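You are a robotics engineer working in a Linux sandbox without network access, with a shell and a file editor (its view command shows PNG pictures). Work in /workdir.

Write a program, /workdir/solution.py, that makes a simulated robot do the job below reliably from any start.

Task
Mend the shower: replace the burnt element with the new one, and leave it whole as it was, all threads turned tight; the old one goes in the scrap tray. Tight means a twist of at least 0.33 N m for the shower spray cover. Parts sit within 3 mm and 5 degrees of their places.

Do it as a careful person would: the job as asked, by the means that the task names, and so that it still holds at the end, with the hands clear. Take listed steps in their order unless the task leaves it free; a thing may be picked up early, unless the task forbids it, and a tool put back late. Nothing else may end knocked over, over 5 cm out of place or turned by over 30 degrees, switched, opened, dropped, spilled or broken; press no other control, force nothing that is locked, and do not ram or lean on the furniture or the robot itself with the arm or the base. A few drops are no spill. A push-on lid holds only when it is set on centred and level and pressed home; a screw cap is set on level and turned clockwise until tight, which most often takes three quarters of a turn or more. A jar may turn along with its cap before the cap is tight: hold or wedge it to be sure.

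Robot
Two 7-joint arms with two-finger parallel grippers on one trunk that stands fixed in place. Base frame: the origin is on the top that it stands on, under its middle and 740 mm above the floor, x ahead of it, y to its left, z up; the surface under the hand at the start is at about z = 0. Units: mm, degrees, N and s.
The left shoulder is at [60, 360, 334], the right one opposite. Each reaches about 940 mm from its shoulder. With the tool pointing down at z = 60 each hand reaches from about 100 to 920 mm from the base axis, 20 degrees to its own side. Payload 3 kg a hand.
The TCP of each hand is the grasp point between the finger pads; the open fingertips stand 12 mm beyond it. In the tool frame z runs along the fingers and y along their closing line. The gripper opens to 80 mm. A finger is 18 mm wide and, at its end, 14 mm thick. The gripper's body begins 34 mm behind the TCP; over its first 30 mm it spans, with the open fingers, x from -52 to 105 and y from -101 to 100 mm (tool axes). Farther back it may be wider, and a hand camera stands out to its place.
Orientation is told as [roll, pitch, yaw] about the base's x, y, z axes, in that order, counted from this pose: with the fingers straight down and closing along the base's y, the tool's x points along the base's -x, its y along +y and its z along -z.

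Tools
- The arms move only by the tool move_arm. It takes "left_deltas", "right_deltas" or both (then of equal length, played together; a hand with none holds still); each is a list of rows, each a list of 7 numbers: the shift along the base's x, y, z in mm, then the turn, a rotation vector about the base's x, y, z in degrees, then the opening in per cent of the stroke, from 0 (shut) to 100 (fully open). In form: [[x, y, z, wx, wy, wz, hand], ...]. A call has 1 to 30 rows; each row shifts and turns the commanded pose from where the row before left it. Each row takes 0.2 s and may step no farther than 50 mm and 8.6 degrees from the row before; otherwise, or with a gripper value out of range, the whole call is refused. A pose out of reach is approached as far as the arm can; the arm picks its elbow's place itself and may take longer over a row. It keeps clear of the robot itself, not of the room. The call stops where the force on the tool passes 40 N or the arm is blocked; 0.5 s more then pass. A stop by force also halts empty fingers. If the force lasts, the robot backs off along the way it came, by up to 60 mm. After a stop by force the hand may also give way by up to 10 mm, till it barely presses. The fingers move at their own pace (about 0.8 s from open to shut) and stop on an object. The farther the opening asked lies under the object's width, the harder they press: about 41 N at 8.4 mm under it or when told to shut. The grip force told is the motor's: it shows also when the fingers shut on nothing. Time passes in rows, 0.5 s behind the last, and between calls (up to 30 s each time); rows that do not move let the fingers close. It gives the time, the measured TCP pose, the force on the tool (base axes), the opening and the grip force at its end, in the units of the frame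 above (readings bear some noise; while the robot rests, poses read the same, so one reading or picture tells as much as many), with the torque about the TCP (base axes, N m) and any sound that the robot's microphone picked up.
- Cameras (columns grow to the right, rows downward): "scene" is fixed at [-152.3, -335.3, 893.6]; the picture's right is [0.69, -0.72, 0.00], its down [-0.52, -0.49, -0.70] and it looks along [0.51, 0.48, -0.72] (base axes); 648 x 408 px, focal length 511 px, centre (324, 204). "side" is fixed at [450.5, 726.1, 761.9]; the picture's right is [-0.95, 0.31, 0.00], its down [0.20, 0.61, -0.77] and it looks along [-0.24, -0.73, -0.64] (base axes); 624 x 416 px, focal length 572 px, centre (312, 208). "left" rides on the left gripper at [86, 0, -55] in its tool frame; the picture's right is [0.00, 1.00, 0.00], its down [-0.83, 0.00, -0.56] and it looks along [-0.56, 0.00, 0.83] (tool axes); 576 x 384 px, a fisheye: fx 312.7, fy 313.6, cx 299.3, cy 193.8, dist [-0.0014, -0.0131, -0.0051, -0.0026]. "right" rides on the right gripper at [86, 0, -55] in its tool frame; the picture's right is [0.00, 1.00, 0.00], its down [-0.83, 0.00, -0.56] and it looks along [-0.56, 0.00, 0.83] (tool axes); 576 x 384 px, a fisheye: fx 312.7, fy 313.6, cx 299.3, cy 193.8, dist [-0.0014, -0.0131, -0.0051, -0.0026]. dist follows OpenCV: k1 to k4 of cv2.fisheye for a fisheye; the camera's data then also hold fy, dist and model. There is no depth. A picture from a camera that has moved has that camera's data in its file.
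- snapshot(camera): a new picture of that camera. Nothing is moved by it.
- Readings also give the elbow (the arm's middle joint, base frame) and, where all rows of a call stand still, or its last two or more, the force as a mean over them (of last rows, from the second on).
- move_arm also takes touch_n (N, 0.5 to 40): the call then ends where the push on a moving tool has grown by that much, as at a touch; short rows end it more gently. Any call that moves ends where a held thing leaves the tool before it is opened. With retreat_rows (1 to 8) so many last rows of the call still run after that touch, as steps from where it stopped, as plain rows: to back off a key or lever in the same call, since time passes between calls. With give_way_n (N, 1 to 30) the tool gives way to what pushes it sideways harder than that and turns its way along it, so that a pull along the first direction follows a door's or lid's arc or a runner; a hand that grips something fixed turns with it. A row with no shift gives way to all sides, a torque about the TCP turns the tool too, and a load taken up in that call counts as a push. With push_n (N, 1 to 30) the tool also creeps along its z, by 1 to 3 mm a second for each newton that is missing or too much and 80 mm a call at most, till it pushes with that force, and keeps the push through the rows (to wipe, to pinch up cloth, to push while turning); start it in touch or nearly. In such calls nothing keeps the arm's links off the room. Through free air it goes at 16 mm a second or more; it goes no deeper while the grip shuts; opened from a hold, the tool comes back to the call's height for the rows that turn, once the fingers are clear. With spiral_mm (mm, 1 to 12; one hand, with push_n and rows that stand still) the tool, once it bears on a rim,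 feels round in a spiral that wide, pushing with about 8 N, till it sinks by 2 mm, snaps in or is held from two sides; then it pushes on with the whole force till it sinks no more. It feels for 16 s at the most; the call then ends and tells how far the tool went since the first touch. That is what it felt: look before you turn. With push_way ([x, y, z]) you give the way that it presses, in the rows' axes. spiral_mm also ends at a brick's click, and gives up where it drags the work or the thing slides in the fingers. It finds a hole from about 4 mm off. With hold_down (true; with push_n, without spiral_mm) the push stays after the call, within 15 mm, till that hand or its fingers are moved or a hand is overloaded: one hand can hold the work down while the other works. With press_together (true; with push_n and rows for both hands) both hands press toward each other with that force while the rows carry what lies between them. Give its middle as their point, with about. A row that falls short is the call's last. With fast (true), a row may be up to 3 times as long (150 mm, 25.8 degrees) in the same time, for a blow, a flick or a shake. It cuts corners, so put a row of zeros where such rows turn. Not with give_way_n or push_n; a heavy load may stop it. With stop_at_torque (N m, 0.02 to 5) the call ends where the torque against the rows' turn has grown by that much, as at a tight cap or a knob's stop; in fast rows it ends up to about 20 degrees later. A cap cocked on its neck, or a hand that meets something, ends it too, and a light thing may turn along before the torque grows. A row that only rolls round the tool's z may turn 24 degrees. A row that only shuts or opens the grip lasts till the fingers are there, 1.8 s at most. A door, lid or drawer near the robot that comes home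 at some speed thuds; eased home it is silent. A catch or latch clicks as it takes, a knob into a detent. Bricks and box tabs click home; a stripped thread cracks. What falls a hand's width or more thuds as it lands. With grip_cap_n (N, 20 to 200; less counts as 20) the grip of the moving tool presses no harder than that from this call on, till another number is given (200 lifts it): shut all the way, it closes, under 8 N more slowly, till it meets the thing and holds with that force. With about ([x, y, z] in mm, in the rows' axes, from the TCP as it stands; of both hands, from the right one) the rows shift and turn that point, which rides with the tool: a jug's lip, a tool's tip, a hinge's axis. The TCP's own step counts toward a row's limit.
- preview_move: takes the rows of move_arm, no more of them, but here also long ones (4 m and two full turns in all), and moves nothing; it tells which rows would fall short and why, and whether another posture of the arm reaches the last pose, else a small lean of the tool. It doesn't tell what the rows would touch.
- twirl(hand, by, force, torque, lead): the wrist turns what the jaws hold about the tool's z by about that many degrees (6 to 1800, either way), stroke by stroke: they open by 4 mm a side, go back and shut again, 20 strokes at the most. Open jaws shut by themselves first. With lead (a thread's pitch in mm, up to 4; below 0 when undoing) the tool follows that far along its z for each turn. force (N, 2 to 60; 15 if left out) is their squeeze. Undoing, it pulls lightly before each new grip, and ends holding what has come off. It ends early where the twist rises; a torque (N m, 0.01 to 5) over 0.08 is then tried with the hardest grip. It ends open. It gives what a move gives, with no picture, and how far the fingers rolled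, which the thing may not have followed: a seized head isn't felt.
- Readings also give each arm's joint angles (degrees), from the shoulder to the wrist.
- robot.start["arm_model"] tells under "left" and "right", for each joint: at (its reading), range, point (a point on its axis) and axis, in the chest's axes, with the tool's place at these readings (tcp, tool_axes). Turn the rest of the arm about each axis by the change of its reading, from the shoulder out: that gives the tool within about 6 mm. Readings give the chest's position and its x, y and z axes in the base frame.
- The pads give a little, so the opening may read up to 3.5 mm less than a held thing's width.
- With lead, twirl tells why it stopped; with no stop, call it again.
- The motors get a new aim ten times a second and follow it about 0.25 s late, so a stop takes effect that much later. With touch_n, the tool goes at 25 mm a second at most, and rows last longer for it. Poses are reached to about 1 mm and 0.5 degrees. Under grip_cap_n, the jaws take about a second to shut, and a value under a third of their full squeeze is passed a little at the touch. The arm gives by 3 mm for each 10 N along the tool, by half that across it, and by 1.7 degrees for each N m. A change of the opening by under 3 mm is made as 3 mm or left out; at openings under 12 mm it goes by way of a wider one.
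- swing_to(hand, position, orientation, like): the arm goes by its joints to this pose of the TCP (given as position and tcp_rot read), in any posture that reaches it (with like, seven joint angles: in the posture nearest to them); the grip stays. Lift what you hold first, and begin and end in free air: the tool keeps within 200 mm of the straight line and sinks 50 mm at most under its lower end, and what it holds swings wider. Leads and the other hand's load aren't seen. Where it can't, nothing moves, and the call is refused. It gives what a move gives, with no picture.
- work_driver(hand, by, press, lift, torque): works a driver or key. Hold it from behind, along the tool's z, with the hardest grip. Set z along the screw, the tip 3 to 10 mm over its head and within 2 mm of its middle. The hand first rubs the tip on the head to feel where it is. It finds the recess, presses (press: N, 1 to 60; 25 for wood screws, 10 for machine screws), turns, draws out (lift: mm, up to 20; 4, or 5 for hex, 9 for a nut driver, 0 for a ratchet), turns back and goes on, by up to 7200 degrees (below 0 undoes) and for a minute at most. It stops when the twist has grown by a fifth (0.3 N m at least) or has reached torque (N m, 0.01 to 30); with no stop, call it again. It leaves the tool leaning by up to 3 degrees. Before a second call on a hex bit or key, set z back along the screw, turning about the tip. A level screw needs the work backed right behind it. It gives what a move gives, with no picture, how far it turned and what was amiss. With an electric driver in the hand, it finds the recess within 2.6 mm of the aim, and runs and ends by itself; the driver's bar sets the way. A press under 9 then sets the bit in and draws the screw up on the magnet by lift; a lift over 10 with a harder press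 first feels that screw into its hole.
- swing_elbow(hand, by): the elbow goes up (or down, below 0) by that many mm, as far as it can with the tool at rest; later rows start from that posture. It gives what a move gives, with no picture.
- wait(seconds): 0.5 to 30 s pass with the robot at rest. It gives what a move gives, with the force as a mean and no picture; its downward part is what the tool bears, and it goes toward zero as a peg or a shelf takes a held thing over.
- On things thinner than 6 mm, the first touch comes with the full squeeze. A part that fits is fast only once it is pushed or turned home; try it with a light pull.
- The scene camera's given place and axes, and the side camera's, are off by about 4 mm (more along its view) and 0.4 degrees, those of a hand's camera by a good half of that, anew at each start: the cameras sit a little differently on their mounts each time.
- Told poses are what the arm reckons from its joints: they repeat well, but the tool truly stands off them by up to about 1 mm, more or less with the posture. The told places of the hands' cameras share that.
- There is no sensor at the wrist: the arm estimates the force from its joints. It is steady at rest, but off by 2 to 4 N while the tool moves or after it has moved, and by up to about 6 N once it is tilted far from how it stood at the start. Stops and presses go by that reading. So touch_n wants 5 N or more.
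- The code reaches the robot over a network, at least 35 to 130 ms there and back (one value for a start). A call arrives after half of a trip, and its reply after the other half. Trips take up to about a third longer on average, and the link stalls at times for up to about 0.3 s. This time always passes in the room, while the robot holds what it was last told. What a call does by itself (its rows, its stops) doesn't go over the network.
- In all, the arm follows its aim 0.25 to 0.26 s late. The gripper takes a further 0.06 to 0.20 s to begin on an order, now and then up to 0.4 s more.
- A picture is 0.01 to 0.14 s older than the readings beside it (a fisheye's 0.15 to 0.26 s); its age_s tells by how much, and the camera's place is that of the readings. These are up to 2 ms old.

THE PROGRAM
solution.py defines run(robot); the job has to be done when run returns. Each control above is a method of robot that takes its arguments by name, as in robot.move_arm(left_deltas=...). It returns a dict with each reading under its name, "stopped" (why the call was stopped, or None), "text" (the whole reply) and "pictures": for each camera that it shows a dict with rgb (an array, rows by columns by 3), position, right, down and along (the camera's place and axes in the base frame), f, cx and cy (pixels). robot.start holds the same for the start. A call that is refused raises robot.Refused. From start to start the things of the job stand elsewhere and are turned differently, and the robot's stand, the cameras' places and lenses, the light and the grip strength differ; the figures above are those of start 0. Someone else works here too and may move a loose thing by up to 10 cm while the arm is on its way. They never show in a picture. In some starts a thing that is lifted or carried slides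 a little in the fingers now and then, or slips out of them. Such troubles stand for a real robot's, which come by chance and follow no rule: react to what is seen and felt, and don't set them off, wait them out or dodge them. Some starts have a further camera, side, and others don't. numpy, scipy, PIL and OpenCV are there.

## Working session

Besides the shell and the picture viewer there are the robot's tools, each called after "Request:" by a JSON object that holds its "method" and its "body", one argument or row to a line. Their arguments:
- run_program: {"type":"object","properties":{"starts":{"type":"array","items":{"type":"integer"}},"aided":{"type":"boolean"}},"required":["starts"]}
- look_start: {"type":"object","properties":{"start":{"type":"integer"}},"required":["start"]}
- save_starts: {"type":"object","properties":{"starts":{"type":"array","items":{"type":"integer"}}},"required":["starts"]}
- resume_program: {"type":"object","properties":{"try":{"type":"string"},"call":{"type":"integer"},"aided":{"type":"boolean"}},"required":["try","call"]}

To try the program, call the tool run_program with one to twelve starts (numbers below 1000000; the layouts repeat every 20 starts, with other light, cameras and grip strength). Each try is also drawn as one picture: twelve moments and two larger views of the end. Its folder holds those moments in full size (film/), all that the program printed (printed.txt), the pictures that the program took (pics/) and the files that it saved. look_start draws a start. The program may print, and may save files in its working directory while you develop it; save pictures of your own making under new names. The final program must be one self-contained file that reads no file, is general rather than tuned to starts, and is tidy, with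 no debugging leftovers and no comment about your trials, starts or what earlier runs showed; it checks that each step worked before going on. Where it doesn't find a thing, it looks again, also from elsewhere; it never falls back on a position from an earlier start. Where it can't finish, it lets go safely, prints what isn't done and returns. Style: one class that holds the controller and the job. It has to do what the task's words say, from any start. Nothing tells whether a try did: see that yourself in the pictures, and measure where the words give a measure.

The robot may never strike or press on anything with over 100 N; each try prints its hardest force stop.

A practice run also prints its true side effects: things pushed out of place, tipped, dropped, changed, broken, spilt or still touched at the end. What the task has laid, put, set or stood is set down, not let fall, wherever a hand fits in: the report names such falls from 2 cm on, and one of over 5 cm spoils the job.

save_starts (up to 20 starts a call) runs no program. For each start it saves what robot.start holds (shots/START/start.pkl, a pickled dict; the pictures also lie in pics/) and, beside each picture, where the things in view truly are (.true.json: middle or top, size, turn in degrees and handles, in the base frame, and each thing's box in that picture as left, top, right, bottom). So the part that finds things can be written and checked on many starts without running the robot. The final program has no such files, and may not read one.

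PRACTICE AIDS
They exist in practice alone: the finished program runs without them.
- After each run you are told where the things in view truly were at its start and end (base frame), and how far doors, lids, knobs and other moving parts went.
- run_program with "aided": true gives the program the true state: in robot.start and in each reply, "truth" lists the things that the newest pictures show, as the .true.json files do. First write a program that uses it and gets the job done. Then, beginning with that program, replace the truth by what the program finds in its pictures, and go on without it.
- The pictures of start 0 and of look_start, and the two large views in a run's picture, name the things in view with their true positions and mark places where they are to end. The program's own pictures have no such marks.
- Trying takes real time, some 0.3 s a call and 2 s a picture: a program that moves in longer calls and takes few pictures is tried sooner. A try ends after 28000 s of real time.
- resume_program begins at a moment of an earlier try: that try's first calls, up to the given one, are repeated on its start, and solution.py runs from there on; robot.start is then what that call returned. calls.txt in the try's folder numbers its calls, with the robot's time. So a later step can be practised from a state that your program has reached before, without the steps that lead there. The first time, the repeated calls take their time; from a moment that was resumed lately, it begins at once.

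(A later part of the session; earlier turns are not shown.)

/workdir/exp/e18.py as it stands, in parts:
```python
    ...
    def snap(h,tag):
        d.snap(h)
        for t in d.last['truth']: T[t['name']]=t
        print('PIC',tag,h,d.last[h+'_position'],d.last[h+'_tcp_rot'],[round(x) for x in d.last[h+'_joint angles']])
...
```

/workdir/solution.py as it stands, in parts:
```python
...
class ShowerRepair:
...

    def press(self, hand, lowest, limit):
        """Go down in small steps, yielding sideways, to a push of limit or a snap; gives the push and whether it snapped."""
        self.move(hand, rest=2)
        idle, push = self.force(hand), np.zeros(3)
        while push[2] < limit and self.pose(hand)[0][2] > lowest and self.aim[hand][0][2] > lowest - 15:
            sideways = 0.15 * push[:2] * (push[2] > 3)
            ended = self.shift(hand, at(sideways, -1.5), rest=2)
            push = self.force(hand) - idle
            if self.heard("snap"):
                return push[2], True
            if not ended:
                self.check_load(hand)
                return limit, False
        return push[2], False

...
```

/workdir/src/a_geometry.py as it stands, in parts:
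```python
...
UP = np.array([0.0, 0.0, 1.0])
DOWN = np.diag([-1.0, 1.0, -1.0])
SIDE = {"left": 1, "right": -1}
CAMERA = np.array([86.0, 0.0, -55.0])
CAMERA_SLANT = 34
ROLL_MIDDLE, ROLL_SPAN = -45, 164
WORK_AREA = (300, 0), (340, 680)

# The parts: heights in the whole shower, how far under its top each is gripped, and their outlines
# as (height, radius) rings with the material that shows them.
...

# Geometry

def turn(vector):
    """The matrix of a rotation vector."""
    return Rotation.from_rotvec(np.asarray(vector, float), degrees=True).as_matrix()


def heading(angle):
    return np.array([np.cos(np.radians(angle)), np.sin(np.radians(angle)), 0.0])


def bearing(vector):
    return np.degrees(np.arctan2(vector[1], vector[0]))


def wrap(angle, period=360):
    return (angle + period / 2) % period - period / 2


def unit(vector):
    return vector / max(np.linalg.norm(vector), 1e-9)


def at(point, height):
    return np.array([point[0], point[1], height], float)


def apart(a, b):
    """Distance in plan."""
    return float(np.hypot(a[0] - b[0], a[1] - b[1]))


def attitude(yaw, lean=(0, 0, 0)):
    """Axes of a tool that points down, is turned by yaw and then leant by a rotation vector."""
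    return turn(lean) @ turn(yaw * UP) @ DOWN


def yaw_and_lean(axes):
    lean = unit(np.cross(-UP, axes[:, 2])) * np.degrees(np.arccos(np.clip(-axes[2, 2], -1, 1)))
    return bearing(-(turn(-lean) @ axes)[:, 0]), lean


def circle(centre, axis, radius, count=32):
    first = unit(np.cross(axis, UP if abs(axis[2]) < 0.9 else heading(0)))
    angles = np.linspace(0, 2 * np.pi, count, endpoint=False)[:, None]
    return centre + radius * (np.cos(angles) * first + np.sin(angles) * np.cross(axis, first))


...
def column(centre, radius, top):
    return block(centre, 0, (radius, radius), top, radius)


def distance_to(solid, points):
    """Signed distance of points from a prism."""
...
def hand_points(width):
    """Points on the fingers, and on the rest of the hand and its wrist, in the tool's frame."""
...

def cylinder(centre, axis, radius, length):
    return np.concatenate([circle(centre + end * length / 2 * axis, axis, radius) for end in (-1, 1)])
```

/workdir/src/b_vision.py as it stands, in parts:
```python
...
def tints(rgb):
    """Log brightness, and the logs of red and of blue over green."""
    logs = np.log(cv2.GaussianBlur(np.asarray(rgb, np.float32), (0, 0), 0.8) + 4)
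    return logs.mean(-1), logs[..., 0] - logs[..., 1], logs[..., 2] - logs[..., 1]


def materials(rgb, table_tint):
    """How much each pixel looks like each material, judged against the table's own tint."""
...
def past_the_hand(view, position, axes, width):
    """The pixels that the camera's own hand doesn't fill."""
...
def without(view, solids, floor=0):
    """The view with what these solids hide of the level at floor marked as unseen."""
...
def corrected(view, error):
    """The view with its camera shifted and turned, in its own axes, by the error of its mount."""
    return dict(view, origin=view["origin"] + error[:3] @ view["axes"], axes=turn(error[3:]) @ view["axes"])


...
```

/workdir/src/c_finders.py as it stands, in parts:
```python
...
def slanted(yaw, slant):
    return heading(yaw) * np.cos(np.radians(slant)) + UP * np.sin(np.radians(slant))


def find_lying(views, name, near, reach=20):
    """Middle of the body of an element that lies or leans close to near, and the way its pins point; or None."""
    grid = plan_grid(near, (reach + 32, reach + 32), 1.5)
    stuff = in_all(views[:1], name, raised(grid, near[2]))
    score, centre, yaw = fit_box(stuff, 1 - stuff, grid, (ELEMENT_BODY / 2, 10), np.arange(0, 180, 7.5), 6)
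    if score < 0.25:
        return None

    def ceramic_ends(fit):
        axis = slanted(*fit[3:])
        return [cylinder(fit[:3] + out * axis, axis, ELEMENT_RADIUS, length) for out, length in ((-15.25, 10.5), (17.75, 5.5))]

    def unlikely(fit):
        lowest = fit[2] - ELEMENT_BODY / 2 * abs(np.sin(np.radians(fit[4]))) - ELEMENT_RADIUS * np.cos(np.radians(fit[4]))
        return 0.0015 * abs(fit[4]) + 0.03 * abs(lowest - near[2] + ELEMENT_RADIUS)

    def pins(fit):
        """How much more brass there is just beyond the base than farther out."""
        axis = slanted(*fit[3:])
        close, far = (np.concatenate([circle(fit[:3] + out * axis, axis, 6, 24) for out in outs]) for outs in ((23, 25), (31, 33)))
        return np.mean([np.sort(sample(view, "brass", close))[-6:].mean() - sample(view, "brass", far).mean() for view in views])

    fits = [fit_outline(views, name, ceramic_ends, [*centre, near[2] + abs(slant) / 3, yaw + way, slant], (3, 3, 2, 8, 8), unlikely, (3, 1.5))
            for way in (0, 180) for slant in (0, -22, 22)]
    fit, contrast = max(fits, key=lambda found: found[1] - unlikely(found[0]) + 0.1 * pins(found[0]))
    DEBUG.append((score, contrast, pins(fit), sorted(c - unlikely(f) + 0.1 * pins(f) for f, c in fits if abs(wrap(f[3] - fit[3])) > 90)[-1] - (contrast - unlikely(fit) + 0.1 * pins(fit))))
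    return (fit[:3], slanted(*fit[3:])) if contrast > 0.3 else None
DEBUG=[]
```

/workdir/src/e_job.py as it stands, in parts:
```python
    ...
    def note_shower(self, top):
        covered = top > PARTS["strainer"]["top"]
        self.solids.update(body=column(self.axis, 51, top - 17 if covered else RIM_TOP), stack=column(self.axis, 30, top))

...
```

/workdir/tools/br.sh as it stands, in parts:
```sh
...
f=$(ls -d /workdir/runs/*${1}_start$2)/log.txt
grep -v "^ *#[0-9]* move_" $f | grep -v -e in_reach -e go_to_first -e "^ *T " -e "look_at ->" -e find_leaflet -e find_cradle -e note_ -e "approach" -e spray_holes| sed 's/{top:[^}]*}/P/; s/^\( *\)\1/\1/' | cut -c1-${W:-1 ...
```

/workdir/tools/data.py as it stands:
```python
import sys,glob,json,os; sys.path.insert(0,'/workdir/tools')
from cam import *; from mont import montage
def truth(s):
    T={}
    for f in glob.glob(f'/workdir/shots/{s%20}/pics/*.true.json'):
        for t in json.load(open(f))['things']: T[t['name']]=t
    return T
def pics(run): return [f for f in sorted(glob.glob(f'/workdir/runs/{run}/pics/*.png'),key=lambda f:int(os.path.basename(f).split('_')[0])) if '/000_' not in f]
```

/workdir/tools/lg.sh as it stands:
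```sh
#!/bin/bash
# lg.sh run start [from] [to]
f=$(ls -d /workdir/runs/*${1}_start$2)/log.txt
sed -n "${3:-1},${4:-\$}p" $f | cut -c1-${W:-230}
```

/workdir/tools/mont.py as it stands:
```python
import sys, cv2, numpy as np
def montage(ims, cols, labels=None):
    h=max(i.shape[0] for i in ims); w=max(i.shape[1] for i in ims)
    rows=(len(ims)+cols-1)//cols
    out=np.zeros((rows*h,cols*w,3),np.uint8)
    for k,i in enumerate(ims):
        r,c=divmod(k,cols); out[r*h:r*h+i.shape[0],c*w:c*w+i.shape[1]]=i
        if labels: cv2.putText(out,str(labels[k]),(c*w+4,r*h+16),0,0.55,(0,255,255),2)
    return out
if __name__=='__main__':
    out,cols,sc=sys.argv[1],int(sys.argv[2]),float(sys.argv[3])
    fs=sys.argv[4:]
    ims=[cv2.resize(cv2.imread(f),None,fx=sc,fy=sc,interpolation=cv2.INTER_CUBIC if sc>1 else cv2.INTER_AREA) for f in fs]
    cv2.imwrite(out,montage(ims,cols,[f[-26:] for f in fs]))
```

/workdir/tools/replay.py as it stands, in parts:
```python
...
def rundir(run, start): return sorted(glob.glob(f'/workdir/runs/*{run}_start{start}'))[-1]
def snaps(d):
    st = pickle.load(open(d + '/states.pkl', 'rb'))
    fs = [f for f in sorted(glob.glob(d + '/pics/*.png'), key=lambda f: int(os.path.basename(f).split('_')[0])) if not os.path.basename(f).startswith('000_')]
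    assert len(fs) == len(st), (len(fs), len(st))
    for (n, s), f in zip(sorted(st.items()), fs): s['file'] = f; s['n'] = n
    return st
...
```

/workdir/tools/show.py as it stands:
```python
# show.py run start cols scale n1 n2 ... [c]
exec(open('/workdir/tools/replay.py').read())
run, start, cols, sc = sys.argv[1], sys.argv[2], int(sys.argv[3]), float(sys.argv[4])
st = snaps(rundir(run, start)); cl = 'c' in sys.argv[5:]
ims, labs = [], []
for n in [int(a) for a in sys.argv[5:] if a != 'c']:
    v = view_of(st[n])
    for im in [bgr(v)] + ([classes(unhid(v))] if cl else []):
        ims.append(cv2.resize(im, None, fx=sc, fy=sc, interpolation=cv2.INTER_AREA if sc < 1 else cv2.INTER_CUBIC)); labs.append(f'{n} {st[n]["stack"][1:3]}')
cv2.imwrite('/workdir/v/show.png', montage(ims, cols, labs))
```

```bash
cd /workdir; for s in 1 8; do W=260 tools/lg.sh 025 $s | grep -v -e "^ *T " -e in_reach -e go_to_first -e "look_at ->" -e outline | sed 's/{top:[^}]*}/P/; s/^\( *\)\1/\1/; s/move_ //' | tail -42 | head -34 | cut -c1-250; echo; done; ls exp; grep -n "def \|^#" exp/$(ls exp | tail -1) | head
```

```text
  pick_part -> 0.00
  over_shower(210)
   #401 r n4  t641 [419.6,122.7,224.8] [-0.2,0.4,98.1] F[-0.1,-0.5,-0.1] w56.4 g40.0 J[17,20,39,113,-17,52,-34] 
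   #402 r n5  t643 [275.3,-0.7,224.0] [0.0,-0.4,104.2] F[-0.9,-0.3,-0.7] w56.4 g39.9 J[16,-17,45,150,18,44,-58] 
   #403 r n1  t644 [275.1,-1.0,209.5] [0.0,-0.4,104.1] F[0.2,0.3,0.6] w56.4 g39.7 J[15,-15,46,151,17,41,-58] 
   #404 r n2  t644 [275.1,-0.5,210.1] [-0.3,0.3,104.2] F[0.2,-0.5,-0.1] w56.4 g39.6 J[15,-15,46,151,16,41,-57] 
  approach(right, [275.0 -0.62 163.0])
   #405 r n12 touch_n=9 t648 [274.9,-0.4,163.3] [-0.2,0.2,104.2] F[0.4,-0.6,0.5] w56.4 g40.2 J[11,-6,49,152,8,32,-51] 
  approach -> True
  press(right, 146, 6)
   #406 r n3  t649 [274.9,-0.4,163.5] [-0.2,0.2,104.2] F[0.43,-0.57,0.5] w56.4 g40.1 J[11,-6,49,152,8,32,-51] 
   #407 r n3  t650 [274.9,-0.2,161.5] [-0.2,0.2,104.2] F[-0.34,-0.86,0.84] w56.4 g39.7 J[11,-6,49,152,8,31,-50] 
   #408 r n3  t651 [275.0,-0.4,160.5] [-0.2,0.2,104.2] F[0.44,-0.57,1.34] w56.4 g40.2 J[11,-5,50,152,7,31,-50] 
   #409 r n3  t652 [275.0,-0.4,158.8] [-0.2,0.2,104.2] F[-0.02,0.06,1.04] w56.4 g39.4 J[11,-5,50,152,7,31,-50] 
   #410 r n3  t654 [274.9,-0.2,157.5] [-0.2,0.2,104.2] F[0.09,0.03,0.6] w56.4 g39.8 J[11,-5,50,153,6,31,-49] 
   #411 r n3  t655 [274.7,-0.1,155.6] [-0.2,0.2,104.2] F[0.31,0.52,0.96] w56.4 g39.9 J[10,-4,50,153,6,30,-49] 
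   #412 r n3  t656 [274.7,0.0,154.5] [-0.2,0.2,104.2] F[0.17,0.24,0.79] w56.4 g39.6 J[10,-4,50,153,5,30,-49] 
   #413 r n3  t658 [274.3,-0.3,152.6] [-0.3,0.2,104.2] F[-1.46,-1.19,0.73] w56.4 g40.2 J[10,-4,50,153,5,30,-48] 
   #414 r n3  t659 [274.3,-0.2,152.6] [-0.2,0.2,104.2] F[-1.14,-1.98,4.23] w56.4 g39.7 J[10,-3,50,153,5,30,-48] 
   #415 r n3  t660 [274.3,-0.2,152.6] [-0.4,0.3,104.2] F[-2.12,-2.94,7.18] w56.4 g39.9 J[10,-4,50,153,4,30,-48] 
  press -> (6.68, False)
  #416 r n2  t661 [274.3,-0.2,152.6] [-0.3,0.2,104.1] F[-0.8,2.5,-3.4] w56.4 g40.0 J[10,-4,50,153,5,30,-48] 
  twirl(by=1500, force=25, lead=2, torque=0.55)
   #417 twirl r n0 by=1500 force=25 lead=2 torque=0.55 t664 [274.4,-0.1,151.7] [1.1,-0.1,102.6] F[-4.2,-6.0,7.4] w56.7 g25.0 J[10,-3,50,152,6,30,-48] {'stopped': 'the force on the tool passed its limit at 40 N (the readings are from after the stop); 
  twirl(by=1500, force=25, lead=2, torque=0.55)
   #418 twirl r n0 by=1500 force=25 lead=2 torque=0.55 t732 [274.6,-0.3,163.0] [-0.8,0.2,-78.2] F[0.7,-0.29,0.01] w71.8 g0.2 J[-15,-14,77,151,26,35,118] {'fingers rolled': 1080.0,'strokes': 7}
  twirl(by=1500, force=25, lead=2, torque=0.55)
   #419 twirl r n0 by=1500 force=25 lead=2 torque=0.55 t769 [274.8,-0.3,160.2] [-0.2,1.0,-16.9] F[0.17,0.46,-0.41] w70.2 g0.1 J[-4,-7,64,152,14,32,65] {'stopped': 'the twist at the wrist rose to the torque asked for','fingers rolled': 311.0,'strokes'
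  #420 r n2  t770 [274.8,-0.4,160.1] [-0.2,1.0,-16.9] F[0.09,0.51,-0.44] w80.1 g0.1 J[-4,-7,64,152,14,32,65] 
  #421 r n1  t771 [274.9,-0.5,200.0] [-0.1,1.0,-16.9] F[0.0,-0.3,0.4] w80.1 g0.1 J[3,-17,58,150,23,41,59] 
  look_at(right, [275.0 -0.62 154.0], 135, slant=30)
    #423 r n1  t772 [274.4,-0.6,222.2] [-0.2,1.0,-16.9] F[0.6,-0.6,0.0] w80.1 g0.0 J[5,-21,56,149,25,46,57] 
    #424 r n4  t773 [296.4,1.1,222.0] [0.0,-3.9,3.2] F[-0.5,0.1,1.0] w80.1 g0.0 J[5,-18,54,149,18,40,42] 
   #425 r n2  t774 [296.5,0.9,222.0] [0.0,-3.9,3.1] F[-0.52,0.04,1.06] w80.1 g0.0 J[5,-18,54,149,18,40,42] 

   grip -> True
  pick_part -> 0.00
  over_shower(210)
   #391 r n4  t596 [401.6,-198.1,224.6] [0.0,-0.3,70.3] F[1.2,0.3,-1.7] w56.4 g40.0 J[-10,-24,37,157,21,45,-61] 
   #392 r n6  t598 [274.6,-0.3,224.3] [0.2,-0.1,104.1] F[0.8,-1.2,-0.5] w56.4 g40.0 J[7,-20,54,149,24,46,-62] 
   #393 r n1  t599 [274.6,-0.3,209.3] [0.2,-0.2,104.0] F[-0.2,1.1,-0.2] w56.4 g39.8 J[6,-18,56,150,22,42,-61] 
   #394 r n2  t600 [275.7,-0.1,210.5] [0.2,-0.2,104.0] F[0.1,0.9,-0.5] w56.4 g40.5 J[5,-18,55,150,22,43,-62] 
   #395 r n2  t601 [275.6,-0.4,209.9] [-0.3,0.4,104.0] F[0.9,0.7,0.0] w56.4 g40.1 J[5,-18,56,150,22,42,-61] 
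   #396 r n2  t602 [274.8,-0.2,209.7] [0.0,0.0,104.4] F[2.4,-0.2,-0.8] w56.4 g40.0 J[6,-18,56,150,22,42,-62] 
  approach(right, [275.2 -0.37 163.0])
   #397 r n12 touch_n=9 t605 [274.6,-0.7,163.0] [0.0,0.0,104.4] F[-0.2,-0.6,-0.5] w56.4 g39.6 J[0,-8,62,152,13,32,-55] 
  approach -> True
  press(right, 146, 6)
   #398 r n3  t606 [274.5,-0.6,163.1] [0.0,0.0,104.4] F[-0.25,-0.59,-0.48] w56.4 g39.5 J[0,-8,62,152,13,32,-55] 
   #399 r n3  t607 [274.5,-0.8,161.8] [0.0,0.0,104.4] F[-0.44,-1.46,0.12] w56.4 g40.0 J[0,-8,62,152,13,32,-54] 
   #400 r n3  t608 [274.5,-0.8,159.9] [0.0,0.0,104.4] F[-0.27,-1.15,1.67] w56.4 g39.9 J[-1,-7,62,152,12,32,-54] 
   #401 r n3  t609 [274.4,-0.7,158.9] [0.0,0.0,104.4] F[0.21,-1.11,1.34] w56.4 g39.9 J[-1,-7,62,152,12,31,-54] 
   #402 r n3  t611 [274.5,-0.5,157.0] [0.0,0.0,104.4] F[-0.31,-0.18,0.9] w56.4 g39.9 J[-2,-6,62,153,11,31,-53] 
   #403 r n3  t612 [274.2,-0.5,156.0] [0.0,0.0,104.4] F[-0.37,-0.27,0.26] w56.4 g40.1 J[-2,-6,62,153,10,31,-53] 
   #404 r n3  t613 [274.5,-0.6,154.1] [0.0,0.0,104.4] F[-0.32,-0.46,0.29] w56.4 g39.9 J[-2,-5,63,153,10,30,-52] 
   #405 r n3  t614 [275.1,-0.4,153.0] [0.2,-0.1,104.3] F[0.26,-0.93,0.2] w56.4 g39.5 J[-2,-5,63,153,9,30,-52] 
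   #406 r n3  t616 [275.0,-0.3,152.9] [0.1,0.1,104.4] F[-1.33,-3.21,6.31] w56.4 g39.6 J[-2,-5,63,153,9,30,-52] 
  press -> (6.79, False)
  #407 r n2  t616 [275.0,-0.2,153.0] [0.0,0.0,104.4] F[9.9,5.5,-10.9] w56.4 g39.6 J[-2,-5,63,153,9,30,-52] 
  twirl(by=1500, force=25, lead=2, torque=0.55)
   #408 twirl r n0 by=1500 force=25 lead=2 torque=0.55 t617 [275.1,-0.2,152.8] [0.4,-0.2,104.3] F[-3.5,-0.6,-1.4] w56.4 g24.0 J[-2,-5,63,152,9,30,-52] {'stopped': 'the force on the tool passed its limit at 40 N (the readings are from after the stop);
  twirl(by=1500, force=25, lead=2, torque=0.55)
   #409 twirl r n0 by=1500 force=25 lead=2 torque=0.55 t693 [275.2,-0.1,149.7] [-0.3,0.4,-13.8] F[-0.71,-1.52,-0.31] w72.0 g0.0 J[-11,-5,72,152,10,30,66] {'stopped': 'the twist at the wrist rose to the torque asked for','fingers rolled': 1042.0,'stro
  #410 r n2  t695 [275.1,-0.1,149.7] [-0.3,0.4,-13.8] F[-0.77,-1.54,-0.45] w79.8 g0.0 J[-11,-5,72,152,10,30,66] 
  #411 r n1  t695 [275.1,0.1,189.9] [-0.2,0.4,-13.7] F[1.1,-0.8,-1.2] w79.8 g0.0 J[-2,-16,63,151,23,39,56] 
  look_at(right, [275.2 -0.37 154.0], 135, slant=30)
    #413 r n1  t696 [275.2,0.3,222.1] [-0.2,0.4,-13.8] F[-1.3,-1.0,-1.5] w79.8 g0.0 J[2,-22,58,149,26,46,54] 
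    #414 r n4  t698 [297.2,2.6,221.8] [-0.4,-3.9,6.3] F[-0.1,0.2,-1.5] w79.8 g0.0 J[3,-19,57,149,19,41,38] 
   #415 r n2  t699 [297.1,2.5,221.8] [-0.4,-4.0,6.1] F[-0.07,0.21,-1.55] w79.8 g0.0 J[3,-19,57,149,19,41,38] 

e1.py
e10.py
e11.py
e12.py
e13.py
e14.py
e15.py
e16.py
e17.py
e18.py
e2.py
e3.py
e4.py
e5.py
e6.py
e7.py
e8.py
e9.py
1:def run(robot):
```

```bash
cd /workdir; for s in 0 2 3 4 5 6 7 8 9; do W=260 tools/lg.sh 025 $s | grep "twirl [lr]" | sed 's/^ *//' | cut -c1-240; echo; done; grep -h "   T " runs/025_start8/log.txt | sed -n '1p;$p' | cut -c1-900
```

```text
#69 twirl r n0 by=-1500 force=40 lead=-2 t168 [275.1,-0.0,150.8] [0.1,-0.1,-114.6] F[0.1,0.29,-0.65] w71.6 g0.0 J[40,-2,20,153,1,29,-187] {'fingers rolled': -861.0,'strokes': 7}
#70 twirl r n0 by=-1500 force=40 lead=-2 t199 [274.9,-0.7,158.1] [-0.1,0.2,-114.5] F[0.3,-0.1,-1.4] w56.5 g40.9 J[39,-4,21,153,3,30,-188] {'stopped': 'it has come off its thread and is still held','fingers rolled': -360.0,'strokes': 3}

#63 twirl r n0 by=-1500 force=40 lead=-2 t161 [275.1,0.2,150.4] [0.3,-0.4,-115.1] F[-1.66,1.28,0.56] w71.5 g0.1 J[40,-2,19,152,1,30,-186] {'fingers rolled': -861.0,'strokes': 7}
#64 twirl r n0 by=-1500 force=40 lead=-2 t216 [274.4,0.5,159.3] [0.5,-0.1,-115.2] F[-1.4,0.9,-1.7] w56.9 g40.0 J[38,-4,21,152,2,31,-186] {'stopped': 'it has come off its thread and is still held','fingers rolled': -541.0,'strokes': 6}


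#62 twirl r n0 by=-1500 force=40 lead=-2 t147 [224.9,-50.6,150.4] [1.1,-0.2,-102.1] F[-1.26,-1.77,-0.03] w71.7 g0.1 J[66,-12,-4,165,-4,27,-192] {'fingers rolled': -691.0,'strokes': 6}
#63 twirl r n0 by=-1500 force=40 lead=-2 t218 [224.6,-49.9,153.5] [-0.1,0.6,136.5] F[-0.61,-1.99,-0.33] w71.7 g0.1 J[50,-13,14,165,6,28,-78] {'fingers rolled': -599.0,'strokes': 6}
#64 twirl r n0 by=-1500 force=40 lead=-2 t231 [224.9,-50.0,153.3] [0.0,0.4,150.1] F[0.19,-0.65,-1.15] w71.7 g0.1 J[52,-13,12,165,5,28,-91] {'stopped': 'it turns too hard,or the strokes slip,at about 1.63 N m','fingers rolled': -15.0,'stroke


#61 twirl r n0 by=-1500 force=40 lead=-2 t164 [275.3,100.0,152.1] [-0.7,-0.2,-99.3] F[1.41,-0.28,0.0] w72.0 g0.1 J[23,14,41,135,-14,36,-186] {'fingers rolled': -871.0,'strokes': 7}
#62 twirl r n0 by=-1500 force=40 lead=-2 t195 [275.8,99.0,159.1] [0.0,-0.1,-69.1] F[0.5,0.0,-2.3] w56.9 g36.3 J[-1,22,65,134,-32,40,-204] {'stopped': 'it has come off its thread and is still held','fingers rolled': -390.0,'strokes': 3}


#56 twirl r n0 by=-1500 force=40 lead=-2 t154 [274.6,-0.6,150.8] [0.0,0.0,-115.0] F[1.94,0.07,-1.37] w71.4 g0.1 J[42,-2,18,153,1,29,-187] {'fingers rolled': -861.0,'strokes': 7}
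#57 twirl r n0 by=-1500 force=40 lead=-2 t185 [275.0,0.1,157.2] [0.0,-0.1,-115.0] F[0.5,-0.9,-1.1] w56.4 g40.2 J[39,-3,20,152,2,30,-187] {'stopped': 'it has come off its thread and is still held','fingers rolled': -360.0,'strokes': 3}
#408 twirl r n0 by=1500 force=25 lead=2 torque=0.55 t617 [275.1,-0.2,152.8] [0.4,-0.2,104.3] F[-3.5,-0.6,-1.4] w56.4 g24.0 J[-2,-5,63,152,9,30,-52] {'stopped': 'the force on the tool passed its limit at 40 N (the readings are from after the
#409 twirl r n0 by=1500 force=25 lead=2 torque=0.55 t693 [275.2,-0.1,149.7] [-0.3,0.4,-13.8] F[-0.71,-1.52,-0.31] w72.0 g0.0 J[-11,-5,72,152,10,30,66] {'stopped': 'the twist at the wrist rose to the torque asked for','fingers rolled': 1042.


         T new element [170,-152,12] y-88 t90; spray cover [275,0,121] y-90 t0; scrap tray [260,185,15] y-90 t0
         T red seal [275,0,113] y-91 t0; new element [275,0,110] y-91 t0; blue heating chamber [275,0,113] y-91 t0; spray cover [275,0,121] y-88 t0; burnt element [257,227,16] y99 t90; scrap tray [261,185,15] y-90 t0
```

```bash
cd /workdir; grep -n "22" exp/*.py | head; grep -h -i "hardest" runs/025_start*/printed.txt runs/024*/printed.txt | head; cat runs/025_start1/printed.txt | head; cat tools/offline.py
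```

```text
exp/e10.py:14:    for dx,dy,da in [(0,0,0),(1,0,0),(1.5,0,0),(2,0,0),(2.5,0,0),(0,1.5,0),(0,2.5,0),(0,0,10),(0,0,15),(0,0,22),(0,0,30)]:
exp/e15.py:5:    # own strokes, reading torque at rest after each 22 degrees
exp/e15.py:8:            d.go(h,e=d.e[h]-[0,0,22],dp=[0,0,-.12],rstep=22,hold=3); d.snap(h); d.truth(N)
exp/e16.py:13:        d.go(h,e=d.e[h]-[0,0,2],rstep=22,hold=3); d.snap(h); d.truth(N)
exp/e18.py:15:        e=[0,28,0]; d.go(h,np.array([220,side[h]*175,440.])-ori(*e)@np.array([86,0,-55.]),e,g=0)
exp/e4.py:7:        n=int(np.ceil(abs(a)/22))
exp/e5.py:8:    d.go(h,[275,0,220],hold=2); d.snap(h); d.truth()
exp/e5.py:13:    d.go(h,[275,0,220],ori(0,0,0),hold=2)
exp/e6.py:9:    d.go(h,[275,0,220],hold=2); d.snap(h); d.truth()
exp/e8.py:8:    d.go(h,[400,100,22],step=25)
import sys; sys.path.insert(0,'/workdir/tools')
from data import *
import data
exec(open('/workdir/src/a_geometry.py').read()); exec(open('/workdir/src/b_vision.py').read())
np.set_printoptions(precision=2,suppress=True,linewidth=200)
MOUNT=np.array([[0,1,0],[-0.8284,0,-0.5602],[-0.5602,0,0.8284]])
def mkview(f,tint=None,width=0):
    c=load(f)
    if tint is None:
        _,r,b=tints(c['rgb']); tint=(np.median(r[60:300,40:540]),np.median(b[60:300,40:540]))
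    v=dict(origin=np.array(c['position']),axes=np.array([c['right'],c['down'],c['along']]),focal=np.array([c['f'],c['fy']]),centre=np.array([c['cx'],c['cy']])-0.5,dist=c['dist'],rgb=c['rgb'],tint=tint,**materials(c['rgb'],tint))
    ax=v['axes'].T@MOUNT; v['tool']=(v['origin']-ax@CAMERA,ax)
    v['seen']=past_the_hand(v,*v['tool'],width); v['hand']=f.split('_')[-1][:-4]
    return v
def classes(v):
    im=(v['table'][...,None]*[0,140,0]+v['pale'][...,None]*[255,255,255]+v['wood'][...,None]*[40,110,170]+v['red'][...,None]*[0,0,255]+v['blue'][...,None]*[255,0,0]+v['brass'][...,None]*[0,255,255]+v['dark'][...,None]*[255,0,255])
    return (im.clip(0,255)*(0.4+0.6*v['seen'][...,None])).astype(np.uint8)
exec(open('/workdir/src/c_finders.py').read())
ROBOT=[column((0,0),48,900),column((45,360),105,600),column((45,-360),105,600)]
```

```bash
cd /workdir; cat exp/e4.py exp/e16.py; grep -n "def go" -A22 tools/devlib.py; grep -h "force on the tool passed" runs/025_start*/log.txt | sed 's/.*stopped/stopped/' | cut -c1-300 | sort | uniq -c
```

```text
def run(robot):
    d=Dev(robot); h='right'
    d.go('left',[400,330,330])
    d.go(h,[275,0,260],ori(0,0,0),hold=2)
    d.go(h,[275,0,146],hold=2)
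    def spin(a,dz=0,**kw):
        n=int(np.ceil(abs(a)/22))
        d.last=robot.move_arm(right_deltas=[[0,0,dz/n,0,0,a/n,d.g[h]]]*n+[[0,0,0,0,0,0,d.g[h]]]*2,**kw)
        d.p[h]=d.p[h]+[0,0,dz]; d.R[h]=Rot.from_euler('z',a,degrees=True).as_matrix()@d.R[h]
        d.show(h,'spin')
    spin(-30)
    for k in range(8):
        d.go(h,g=0,hold=3)
        d.go(h,d.p[h]+[0,0,1.5],hold=1)
        for j in range(3):
            spin(90,0.5); d.snap('scene'); d.truth(['cover'])
        z0=d.last[h+'_position'][2]
        d.go(h,d.p[h]+[0,0,2.5],hold=2)
        if d.last[h+'_position'][2]-z0>1.8: break
        d.go(h,d.p[h]-[0,0,4],hold=1)
        d.go(h,g=95,hold=3)
        spin(-270)
    else: return
    d.go(h,d.p[h]+[0,0,20],hold=3,touch_n=10); d.snap('scene'); d.truth()
    if d.last['stopped']: return
    d.go(h,d.p[h]+[0,0,60],hold=3,touch_n=10); d.snap('scene'); d.snap('side'); d.truth()
def run(robot):
    d=Dev(robot); h='right'; sh=d.show; quiet=lambda *a:None
    N=['cover']
    d.go(h,g=100,hold=3); d.go(h,[275,0,146],[0,0,d.e[h][2]-90],hold=2)
    d.last=robot.swing_elbow(hand=h,by=200); print(d.last['text']); d.sync(h)
    d.go(h,[275,0,146],[0,0,d.e[h][2]],hold=2)
    d.snap(h); d.truth(N)
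    for k in range(2):
        d.last=robot.twirl(hand=h,by=400,force=30,torque=0.45,lead=2); print(d.last['text']); d.sync(h)
        d.snap(h); d.truth(N)
    d.go(h,g=0,hold=3)
    for j in range(10):
        d.go(h,e=d.e[h]-[0,0,2],rstep=22,hold=3); d.snap(h); d.truth(N)
21:    def go(s,h,p=None,e=None,g=None,step=40,rstep=8,tag='',hold=0,dp=None,**kw):
22-        p0,e0=s.p[h],s.e[h]
23-        p=p0 if p is None else np.array(p,float); e=e0 if e is None else np.array(e,float)
24-        if dp is not None: p=p+dp
25-        if g is not None: s.g[h]=g
26-        if np.allclose(p,p0) and np.allclose(e[:2],0) and np.allclose(e0[:2],0) and rstep==8: rstep=22
27-        n=max(1,int(np.ceil(max(np.linalg.norm(p-p0)/step,np.linalg.norm(e-e0)/rstep))))
28-        Rs=[ori(*(e0+(e-e0)*i/n)) for i in range(n+1)]
29-        rows=[[*((p-p0)/n),*Rot.from_matrix(Rs[i+1]@Rs[i].T).as_rotvec(degrees=True),s.g[h]] for i in range(n)]+[[0,0,0,0,0,0,s.g[h]]]*hold
30-        rows=[[float(x) for x in r] for r in rows]
31-        s.p[h]=p; s.e[h]=e
32-        for i in range(0,len(rows),30):
33-            s.last=s.r.move_arm(**{h+'_deltas':rows[i:i+30]},**kw)
34-            if s.last['stopped'] or 'out of reach' in s.last['text']:
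35-                s.sync(h); break
36-        if 'push_n' in kw or 'give_way_n' in kw: s.sync(h)
37-        s.show(h,tag)
38-        if 'out of reach' in s.last['text']: raise SystemExit('reach')
39-        return s.last
40-    def campose(s,eye,target,yaw=None):
41-        eye=np.array(eye,float); a=np.array(target,float)-eye; a/=np.linalg.norm(a)
42-        if yaw is None: yaw=np.degrees(np.arctan2(a[1],a[0]))
43-        e=[0,np.degrees(np.arcsin(-a[2]))-55.8,yaw]
      1 stopped in row 1 (right hand)': 'the force on the tool passed its limit at 40 N (the readings are from after the stop); the commanded pose is now the measured one'}
      1 stopped in row 2 (right hand)': 'the force on the tool passed its limit at 40 N (the readings are from after the stop); the commanded pose is now the measured one'}
      1 stopped': 'the force on the tool passed its limit at 40 N (the readings are from after the stop); the commanded pose is now the measured one','strokes': 1}
      1 stopped': 'the force on the tool passed its limit at 40 N (the readings are from after the stop); the commanded pose is now the measured one'}
```

```bash
cd /workdir; python3 tools/show.py 025 1 2 1 146 160 c; python3 - <<'E'
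exec(open('/workdir/tools/replay.py').read())
for s in (1,8,0,2):
    st=snaps(rundir('025',s)); print(s,[(n,x['stack'][1:3]) for n,x in st.items() if 'scrap_old_element' in x['stack']])
E
```

```text
1 [(146, ['scrap_old_element', 'mend']), (160, ['look_at', 'scrap_old_element'])]
8 [(141, ['scrap_old_element', 'mend']), (155, ['look_at', 'scrap_old_element'])]
0 [(156, ['scrap_old_element', 'mend']), (171, ['look_at', 'scrap_old_element'])]
2 [(139, ['scrap_old_element', 'mend']), (153, ['look_at', 'scrap_old_element'])]
```

View /workdir/v/show.png

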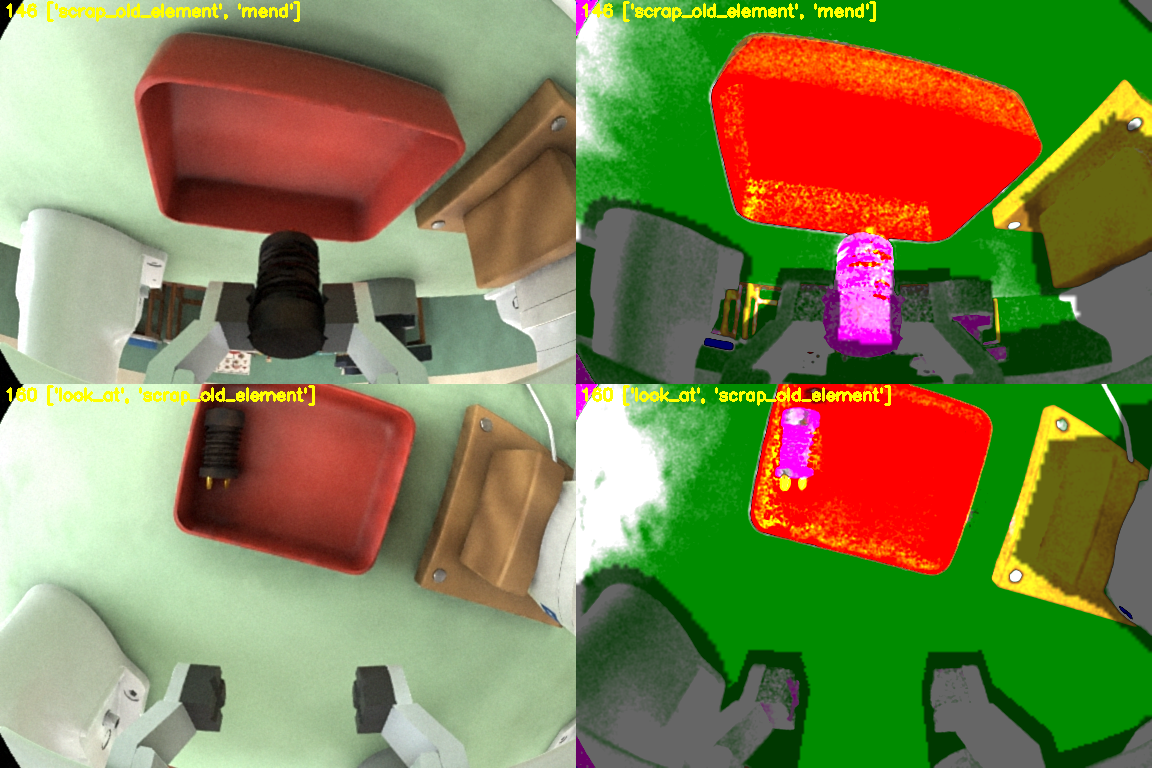

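```bash
cd /workdir; cp -r src /tmp/src_old; python3 - <<'E'
import re
p='src/a_geometry.py'; s=open(p).read()
a=s.index('# The parts: heights'); b=s.index('# Geometry')
s=s[:a]+'''# The parts. top: height in the whole shower; below: height of the shower once the part is off;
# depth: how far under its top it is gripped; grip and push: forces to hold it and to snap it home;
# thread: how far it is screwed down; look: the material that shows it; rings: its outline as (height, radius).
ELEMENT = dict(top=133, below=97, height=47, depth=8, width=22)
PARTS = {
    "cover": dict(top=154, below=143, height=67, depth=8, width=57, grip=40, thread=6.3, look="pale",
                  rings=((0, 50.5), (22, 50), (38, 42), (67, 28))),
    "strainer": dict(top=143, below=140, height=11, depth=-2.5, width=49, grip=25, look="pale",
                     rings=((10, 23.5), (11, 23.5))),
    "chamber": dict(top=140, below=133, height=55, depth=8, width=43.5, grip=30, push=36, look="blue",
                    rings=((31, 22), (55, 22))),
    "burnt element": dict(ELEMENT, grip=25, look="dark"),
    "new element": dict(ELEMENT, grip=40, push=34, look="pale"),
}
RIM_TOP, SOCKET_TOP, TRAY_FLOOR, LOOSE_TOP = 97, 92, 4, 80
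HOLE_RINGS = np.array([6.5, 13.5, 20.5])
ELEMENT_RADIUS, ELEMENT_BODY, PIN_LENGTH, PIN_SPACING = 11.5, 41, 6, 12
PINS_OUT = (ELEMENT_BODY + PIN_LENGTH) / 2
PITCH, TIGHT = 2, 0.55


'''+s[b:]
s=s.replace('ROLL_MIDDLE, ROLL_SPAN = -45, 164','FINGERTIP = 12\nROLL_MIDDLE, ROLL_SPAN = -45, 142')
s=s.replace('''def cylinder(centre''','''def element_points(centre, axis):
    """Points on an element whose body has this middle and whose pins point along axis."""
    tips = circle(centre + (ELEMENT_BODY / 2 + PIN_LENGTH) * axis, axis, PIN_SPACING / 2)
    return np.concatenate([cylinder(centre, axis, ELEMENT_RADIUS, ELEMENT_BODY), tips])[::2]


def cylinder(centre''')
open(p,'w').write(s)
p='src/c_finders.py'; s=open(p).read()
a=s.index('    DEBUG.append')
s=s[:a]+'''    return (fit[:3], slanted(*fit[3:])) if contrast > 0.22 and pins(fit) > 0.4 else None
'''
s=s.replace('if score < 0.25:\n        return None\n\n    def ceramic','if score < 0.35:\n        return None\n\n    def ceramic')
open(p,'w').write(s)
E
cat > src/d_control.py <<'E'


class ShowerRepair:
    """The controller of both arms, what is known of the table, and the job."""

    def __init__(self, robot):
        self.robot = robot
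        self.reading = robot.start
        chest = np.array(robot.start["chest position"], float)
        self.shoulder = {hand: chest + robot.start["arm_model"][hand]["point"][1] for hand in SIDE}
        self.aim = {hand: self.pose(hand) for hand in SIDE}
        self.opening = dict.fromkeys(SIDE, 80)
        self.load = dict.fromkeys(SIDE)
        self.tint = {}
        self.mount = {hand: np.zeros(6) for hand in SIDE}
        self.solids = {hand: column(self.shoulder[hand] - [15, 0, 0], 100, 400) for hand in SIDE}
        self.solids["trunk"] = column(chest, 50, 900)
        self.overview = []
        self.fitter = self.helper = None
        self.axis = self.top = None
        self.datum = 0
        self.places, self.yaws, self.turned = {}, {}, {}
        self.retries = 0

    # Readings

    def pose(self, hand):
        rotation = Rotation.from_euler("xyz", self.reading[f"{hand}_tcp_rot"], degrees=True)
        return np.array(self.reading[f"{hand}_position"], float), rotation.as_matrix() @ DOWN

    def yaw(self, hand):
        return yaw_and_lean(self.pose(hand)[1])[0]

    def force(self, hand):
        return np.array(self.reading.get(f"{hand}_mean force", self.reading[f"{hand}_wrist_force"]), float)

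    def width(self, hand):
        return self.reading[f"{hand}_gripper_width"]

    def last_joint(self, hand):
        return self.reading[f"{hand}_joint angles"][6]

    def look(self, hand):
        self.move(hand)
        picture = self.robot.snapshot(camera=hand)["pictures"][hand]
        if hand not in self.tint:
            self.tint[hand] = [np.median(tint[60:300, 40:-40]) for tint in tints(picture["rgb"])[1:]]
        view = dict(origin=np.array(picture["position"], float), dist=picture["dist"], hand=hand,
                    axes=np.array([picture[way] for way in ("right", "down", "along")], float),
                    focal=np.array([picture["f"], picture["fy"]]),
                    centre=np.array([picture["cx"], picture["cy"]]) - 0.5,
                    **materials(picture["rgb"], self.tint[hand]))
        view = corrected(view, self.mount[hand])
        view["seen"] = past_the_hand(view, *self.pose(hand), self.width(hand))
        return view

    def unhidden(self, view, but=None):
        """The view less what the tall or pale things of the scene may fill."""
        low = (but, "plate", "rest", "tray", "burnt element", "new element")
        return without(view, [solid for name, solid in self.solids.items() if name not in low])

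    # What an arm can reach, and what it would touch

    def wrist(self, hand, position, axes):
        """The wrist's distance and bearing from the shoulder, and the last joint's angle with the elbow up."""
        flange = position - 207 * axes[:, 2] - self.shoulder[hand]
        outward = heading(bearing(flange))
        reach = np.linalg.norm(flange - 88 * unit(outward - (outward @ axes[:, 2]) * axes[:, 2]))
        roll = SIDE[hand] * (yaw_and_lean(axes)[0] - bearing(flange))
        return reach, bearing(flange), ROLL_MIDDLE + wrap(roll - ROLL_MIDDLE)

    def easy_yaw(self, hand, position):
        """The yaw that leaves the last joint in the middle of its range."""
        return bearing(at(position, 0) - self.shoulder[hand]) + SIDE[hand] * ROLL_MIDDLE

    def strain(self, hand, position, axes):
        """Under 1 where the arm takes a pose with its elbow up; the less, the easier."""
        reach, _, roll = self.wrist(hand, position, axes)
        return max((300 - reach) / 65, (reach - 600) / 90, (abs(roll - ROLL_MIDDLE) - 90) / 60, 0)

    def gaps(self, points, poses, but=()):
        """For each pose, the least distance of these tool points from the things of the scene."""
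        positions, axes = (np.array(part) for part in zip(*poses))
        placed = positions[:, None] + points @ axes.transpose(0, 2, 1)
        return np.min([distance_to(solid, placed).min(1) for name, solid in self.solids.items() if name not in but], 0)

    def carried(self, hand, width=None):
        """Points on the fingers and on their load, in the tool's frame."""
        fingers = hand_points(self.width(hand) if width is None else width)[0]
        return np.concatenate([fingers, self.load[hand]["points"]]) if self.load[hand] else fingers

    def clearance(self, hand, poses, width=None, but=()):
        """For each pose, the room round the hand and its load, and the room under its body."""
        body = hand_points(0)[1]
        floor = [position[2] + (body @ axes[2]).min() for position, axes in poses]
        return np.minimum(self.gaps(np.concatenate([self.carried(hand, width), body]), poses, but), floor)

    def waypoints(self, hand, start, goal, step=45):
        """Poses from start to goal on an arc round the shoulder, turning the way that the last joint allows."""
        (yaw, lean), (goal_yaw, goal_lean) = yaw_and_lean(start[1]), yaw_and_lean(goal[1])
        spin, shoulder = wrap(goal_yaw - yaw), self.shoulder[hand]
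        if abs(spin) > 5:
            (_, way, roll), (_, goal_way, goal_roll) = self.wrist(hand, *start), self.wrist(hand, *goal)
            roll += 360 * round((self.last_joint(hand) - roll) / 360)
            spin += 360 * round((SIDE[hand] * (goal_roll - roll) + wrap(goal_way - way) - spin) / 360)
        first, last = (np.array([apart(p, shoulder), bearing(p - shoulder), p[2]]) for p in (start[0], goal[0]))
        length = np.linalg.norm((last - first) * [1, np.radians(max(first[0], last[0])), 1])
        count = max(1, int(np.ceil(max(length / step, (abs(spin) + np.linalg.norm(goal_lean - lean)) / 8))))
        poses = []
        for share in np.linspace(0, 1, count + 1):
            radius, angle, height = first + share * (last - first)
            poses.append((at(shoulder + radius * heading(angle), height),
                          attitude(yaw + share * spin, lean + share * (goal_lean - lean))))
        return poses

    def rows(self, hand, poses):
        opening = float(self.opening[hand]) / 0.8
        return [[*(p1 - p0).tolist(), *Rotation.from_matrix(r1 @ r0.T).as_rotvec(degrees=True).tolist(), opening]
                for (p0, r0), (p1, r1) in zip(poses, poses[1:])]

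    def route(self, hand, goal):
        """Straight up, across no higher than is needed but over all loose things, and straight down."""
        start = self.pose(hand)
        lowest = LOOSE_TOP + self.carried(hand)[:, 2].max() if apart(start[0], goal[0]) > 30 else 0
        for level in max(lowest, min(start[0][2], goal[0][2])) + np.arange(0, 330, 15):
            across = [(at(position, max(position[2], level)), axes) for position, axes in (start, goal)]
            if self.clearance(hand, self.waypoints(hand, *across, 25), but=(*SIDE, "trunk")).min() > 14:
                break
        return [start, *across, goal]

    def in_reach(self, hand, goal, *further):
        stops = self.route(hand, goal) + list(further)
        across = self.waypoints(hand, *stops[1:3])
        across = [across[i] for i in np.linspace(0, len(across) - 1, min(len(across), 20)).round().astype(int)]
        rows = self.rows(hand, [stops[0], *across, *stops[3:]])
        try:
            return "every row is in reach" in self.robot.preview_move(**{f"{hand}_deltas": rows})["text"]
        except self.robot.Refused:
            return False

    # Moving

    def play(self, hand, poses, **options):
        """Take the aim through these poses; tells whether the move ran to its end."""
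        for first in range(0, len(poses) - 1, 30):
            stretch = poses[first:first + 31]
            self.reading = self.robot.move_arm(**{f"{hand}_deltas": self.rows(hand, stretch)}, **options)
            ended = not self.reading["stopped"] and "out of reach" not in self.reading["text"]
            self.aim[hand] = stretch[-1] if ended else self.pose(hand)
            self.check_loads()
            if not ended:
                return False
        return True

    def move(self, hand, position=None, axes=None, opening=None, step=45, rest=0, **options):
        start = self.aim[hand]
        goal = start[0] if position is None else position, start[1] if axes is None else axes
        self.opening[hand] = self.opening[hand] if opening is None else opening
        return self.play(hand, self.waypoints(hand, start, goal, step) + [goal] * rest, **options)

    def shift(self, hand, by, **options):
        return self.move(hand, self.aim[hand][0] + by, **options)

    def back_off(self, hand, by, **options):
        return self.shift(hand, -by * self.aim[hand][1][:, 2], **options)

    def roll(self, hand, by, rise=0, **options):
        """Turn the tool about the vertical; gives how far it turned."""
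        (position, axes), before = self.aim[hand], self.last_joint(hand)
        shares = np.linspace(0, 1, int(abs(by) / 22) + 2)
        poses = [(position + share * rise * UP, turn(share * by * UP) @ axes) for share in shares]
        return by if self.play(hand, poses, **options) else SIDE[hand] * (self.last_joint(hand) - before)

    def settle(self, hand, tip=(0, 0, 0)):
        """In free air, take out what a point of the tool stands off its aim."""
        goal = self.aim[hand]
        for _ in range(3):
            position, axes = self.pose(hand)
            miss = goal[0] - position + (goal[1] - axes) @ tip
            if np.linalg.norm(miss * [1, 1, 0.5]) < 0.5:
                break
            self.shift(hand, 0.7 * miss)
        self.aim[hand] = goal

    def travel(self, hand, goal):
        start, *stops = self.route(hand, goal)
        self.aim[hand] = start
        for position, axes in stops:
            there = np.allclose(position, self.aim[hand][0], atol=0.3) and np.allclose(axes, self.aim[hand][1], atol=0.004)
            if not there and not self.move(hand, position, axes):
                raise RuntimeError(f"the {hand} hand was stopped on its way")

    def go_to_first(self, hand, goals):
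        """Travel to the first of these poses that is in reach; gives its index."""
        for index, goal in enumerate(goals[:30]):
            if self.in_reach(hand, goal):
                self.travel(hand, goal)
                return index
        raise RuntimeError(f"the {hand} hand can't get where it is needed")

    def stand_by(self, hand):
        """Wait high up on the hand's own side."""
        place = self.shoulder[hand] + [370, SIDE[hand] * 230, 60]
        if apart(place, self.pose(hand)[0]) > 20:
            self.go_to_first(hand, [(place + rise * UP, attitude(SIDE[hand] * yaw))
                                    for yaw in (-10, 50, -70) for rise in (0, -120)])

    def look_at(self, hand, target, distance, slant=0, yaws=None):
        """A view of target from about that far and that many degrees off the vertical, facing one of these ways."""
        yaws = [self.yaw(hand)] if yaws is None else yaws
        poses, costs = [], []
        for farther, turned, off in itertools.product((1, 1.15, 1.35, 1.6, 2), range(-180, 180, 20), (12, 22, 0)):
            yaw, pitch = yaws[0] + turned, CAMERA_SLANT - slant - off
            axes = attitude(yaw, pitch * heading(yaw + 90))
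            position = target + farther * distance * slanted(yaw + 180, 90 - slant) - axes @ CAMERA
            strain = self.strain(hand, position, axes)
            if strain < 1:
                poses.append((position, axes))
                costs.append(2 * farther + np.abs(wrap(yaw - np.array(yaws))).min() / 60 + abs(off - 12) / 25 + strain)
        clear = self.clearance(hand, poses) > 18 if poses else []
        self.go_to_first(hand, [poses[i] for i in np.argsort(costs) if clear[i]])
        return self.look(hand)

    # Gripping and pressing

    def grip(self, hand, width, strength):
        """Shut the jaws; tells whether they hold something of this width."""
        self.move(hand, opening=0, rest=2, grip_cap_n=strength)
        return abs(self.width(hand) - width) < 3.5

    def let_go(self, hand, opening):
        self.load[hand] = None
        self.move(hand, opening=min(opening, 80), rest=1)

    def check_loads(self):
        for hand, load in self.load.items():
            if load and abs(self.width(hand) - load["width"]) > 4:
                self.load[hand] = None
                self.places[load["name"]] = self.pose(hand)[0][:2]
                if apart(self.pose(hand)[0], self.axis) < 100:
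                    self.note_shower(180, sure=False)
                raise RuntimeError(f"the {load['name']} slipped out of the {hand} hand")

    def approach(self, hand, position, step=4):
        """Go on slowly, ready to stop at a touch; tells whether the way was free."""
        return any(self.move(hand, position, step=step, touch_n=9) for _ in range(2))

    def press(self, hand, lowest, *limits):
        """Go down in small steps, yielding sideways, till the push reaches its limit or something snaps.

        The limit is the least of the limits; gives the push and whether there was a snap.
        """
        self.move(hand, rest=2)
        idle, push, limit = self.force(hand), np.zeros(3), min(limits)
        while push[2] < limit and self.pose(hand)[0][2] > lowest and self.aim[hand][0][2] > lowest - 15:
            ended = self.shift(hand, at(0.15 * push[:2] * (push[2] > 3), -1.5), rest=2)
            push = self.force(hand) - idle
            snapped = "snap" in str(self.reading.get("heard"))
            if snapped or not ended:
                return limit, snapped
        return push[2], False

    def relax(self, hand):
        """Take the push off by aiming at where the hand is."""
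        self.move(hand, self.pose(hand)[0])

    def touch_down(self, hand, *heights):
        """Lower the tool to a light touch that is expected at one of these heights; gives its height, or None."""
        for height in heights:
            if self.aim[hand][0][2] > height + 4:
                self.approach(hand, at(self.aim[hand][0], height + 3), step=3)
            if self.press(hand, height - 6, 4.5)[0] >= 4.5:
                touched = self.pose(hand)[0][2]
                self.relax(hand)
                return touched
        return None
E
python3 - <<'E'
p='/workdir/src/d_control.py'; s=open(p).read()
s=s.replace('''    def press(self, hand, lowest, *limits):
        """Go down in small steps, yielding sideways, till the push reaches its limit or something snaps.

        The limit is the least of the limits; gives the push and whether there was a snap.
        """
        self.move(hand, rest=2)
        idle, push, limit = self.force(hand), np.zeros(3), min(limits)
''','''    def press(self, hand, lowest, limit):
        """Go down in small steps, yielding sideways, to this push or to a snap; gives the push and if it snapped."""
        self.move(hand, rest=2)
        idle, push = self.force(hand), np.zeros(3)
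''')
open(p,'w').write(s)
E
```

```text
(no output)
```

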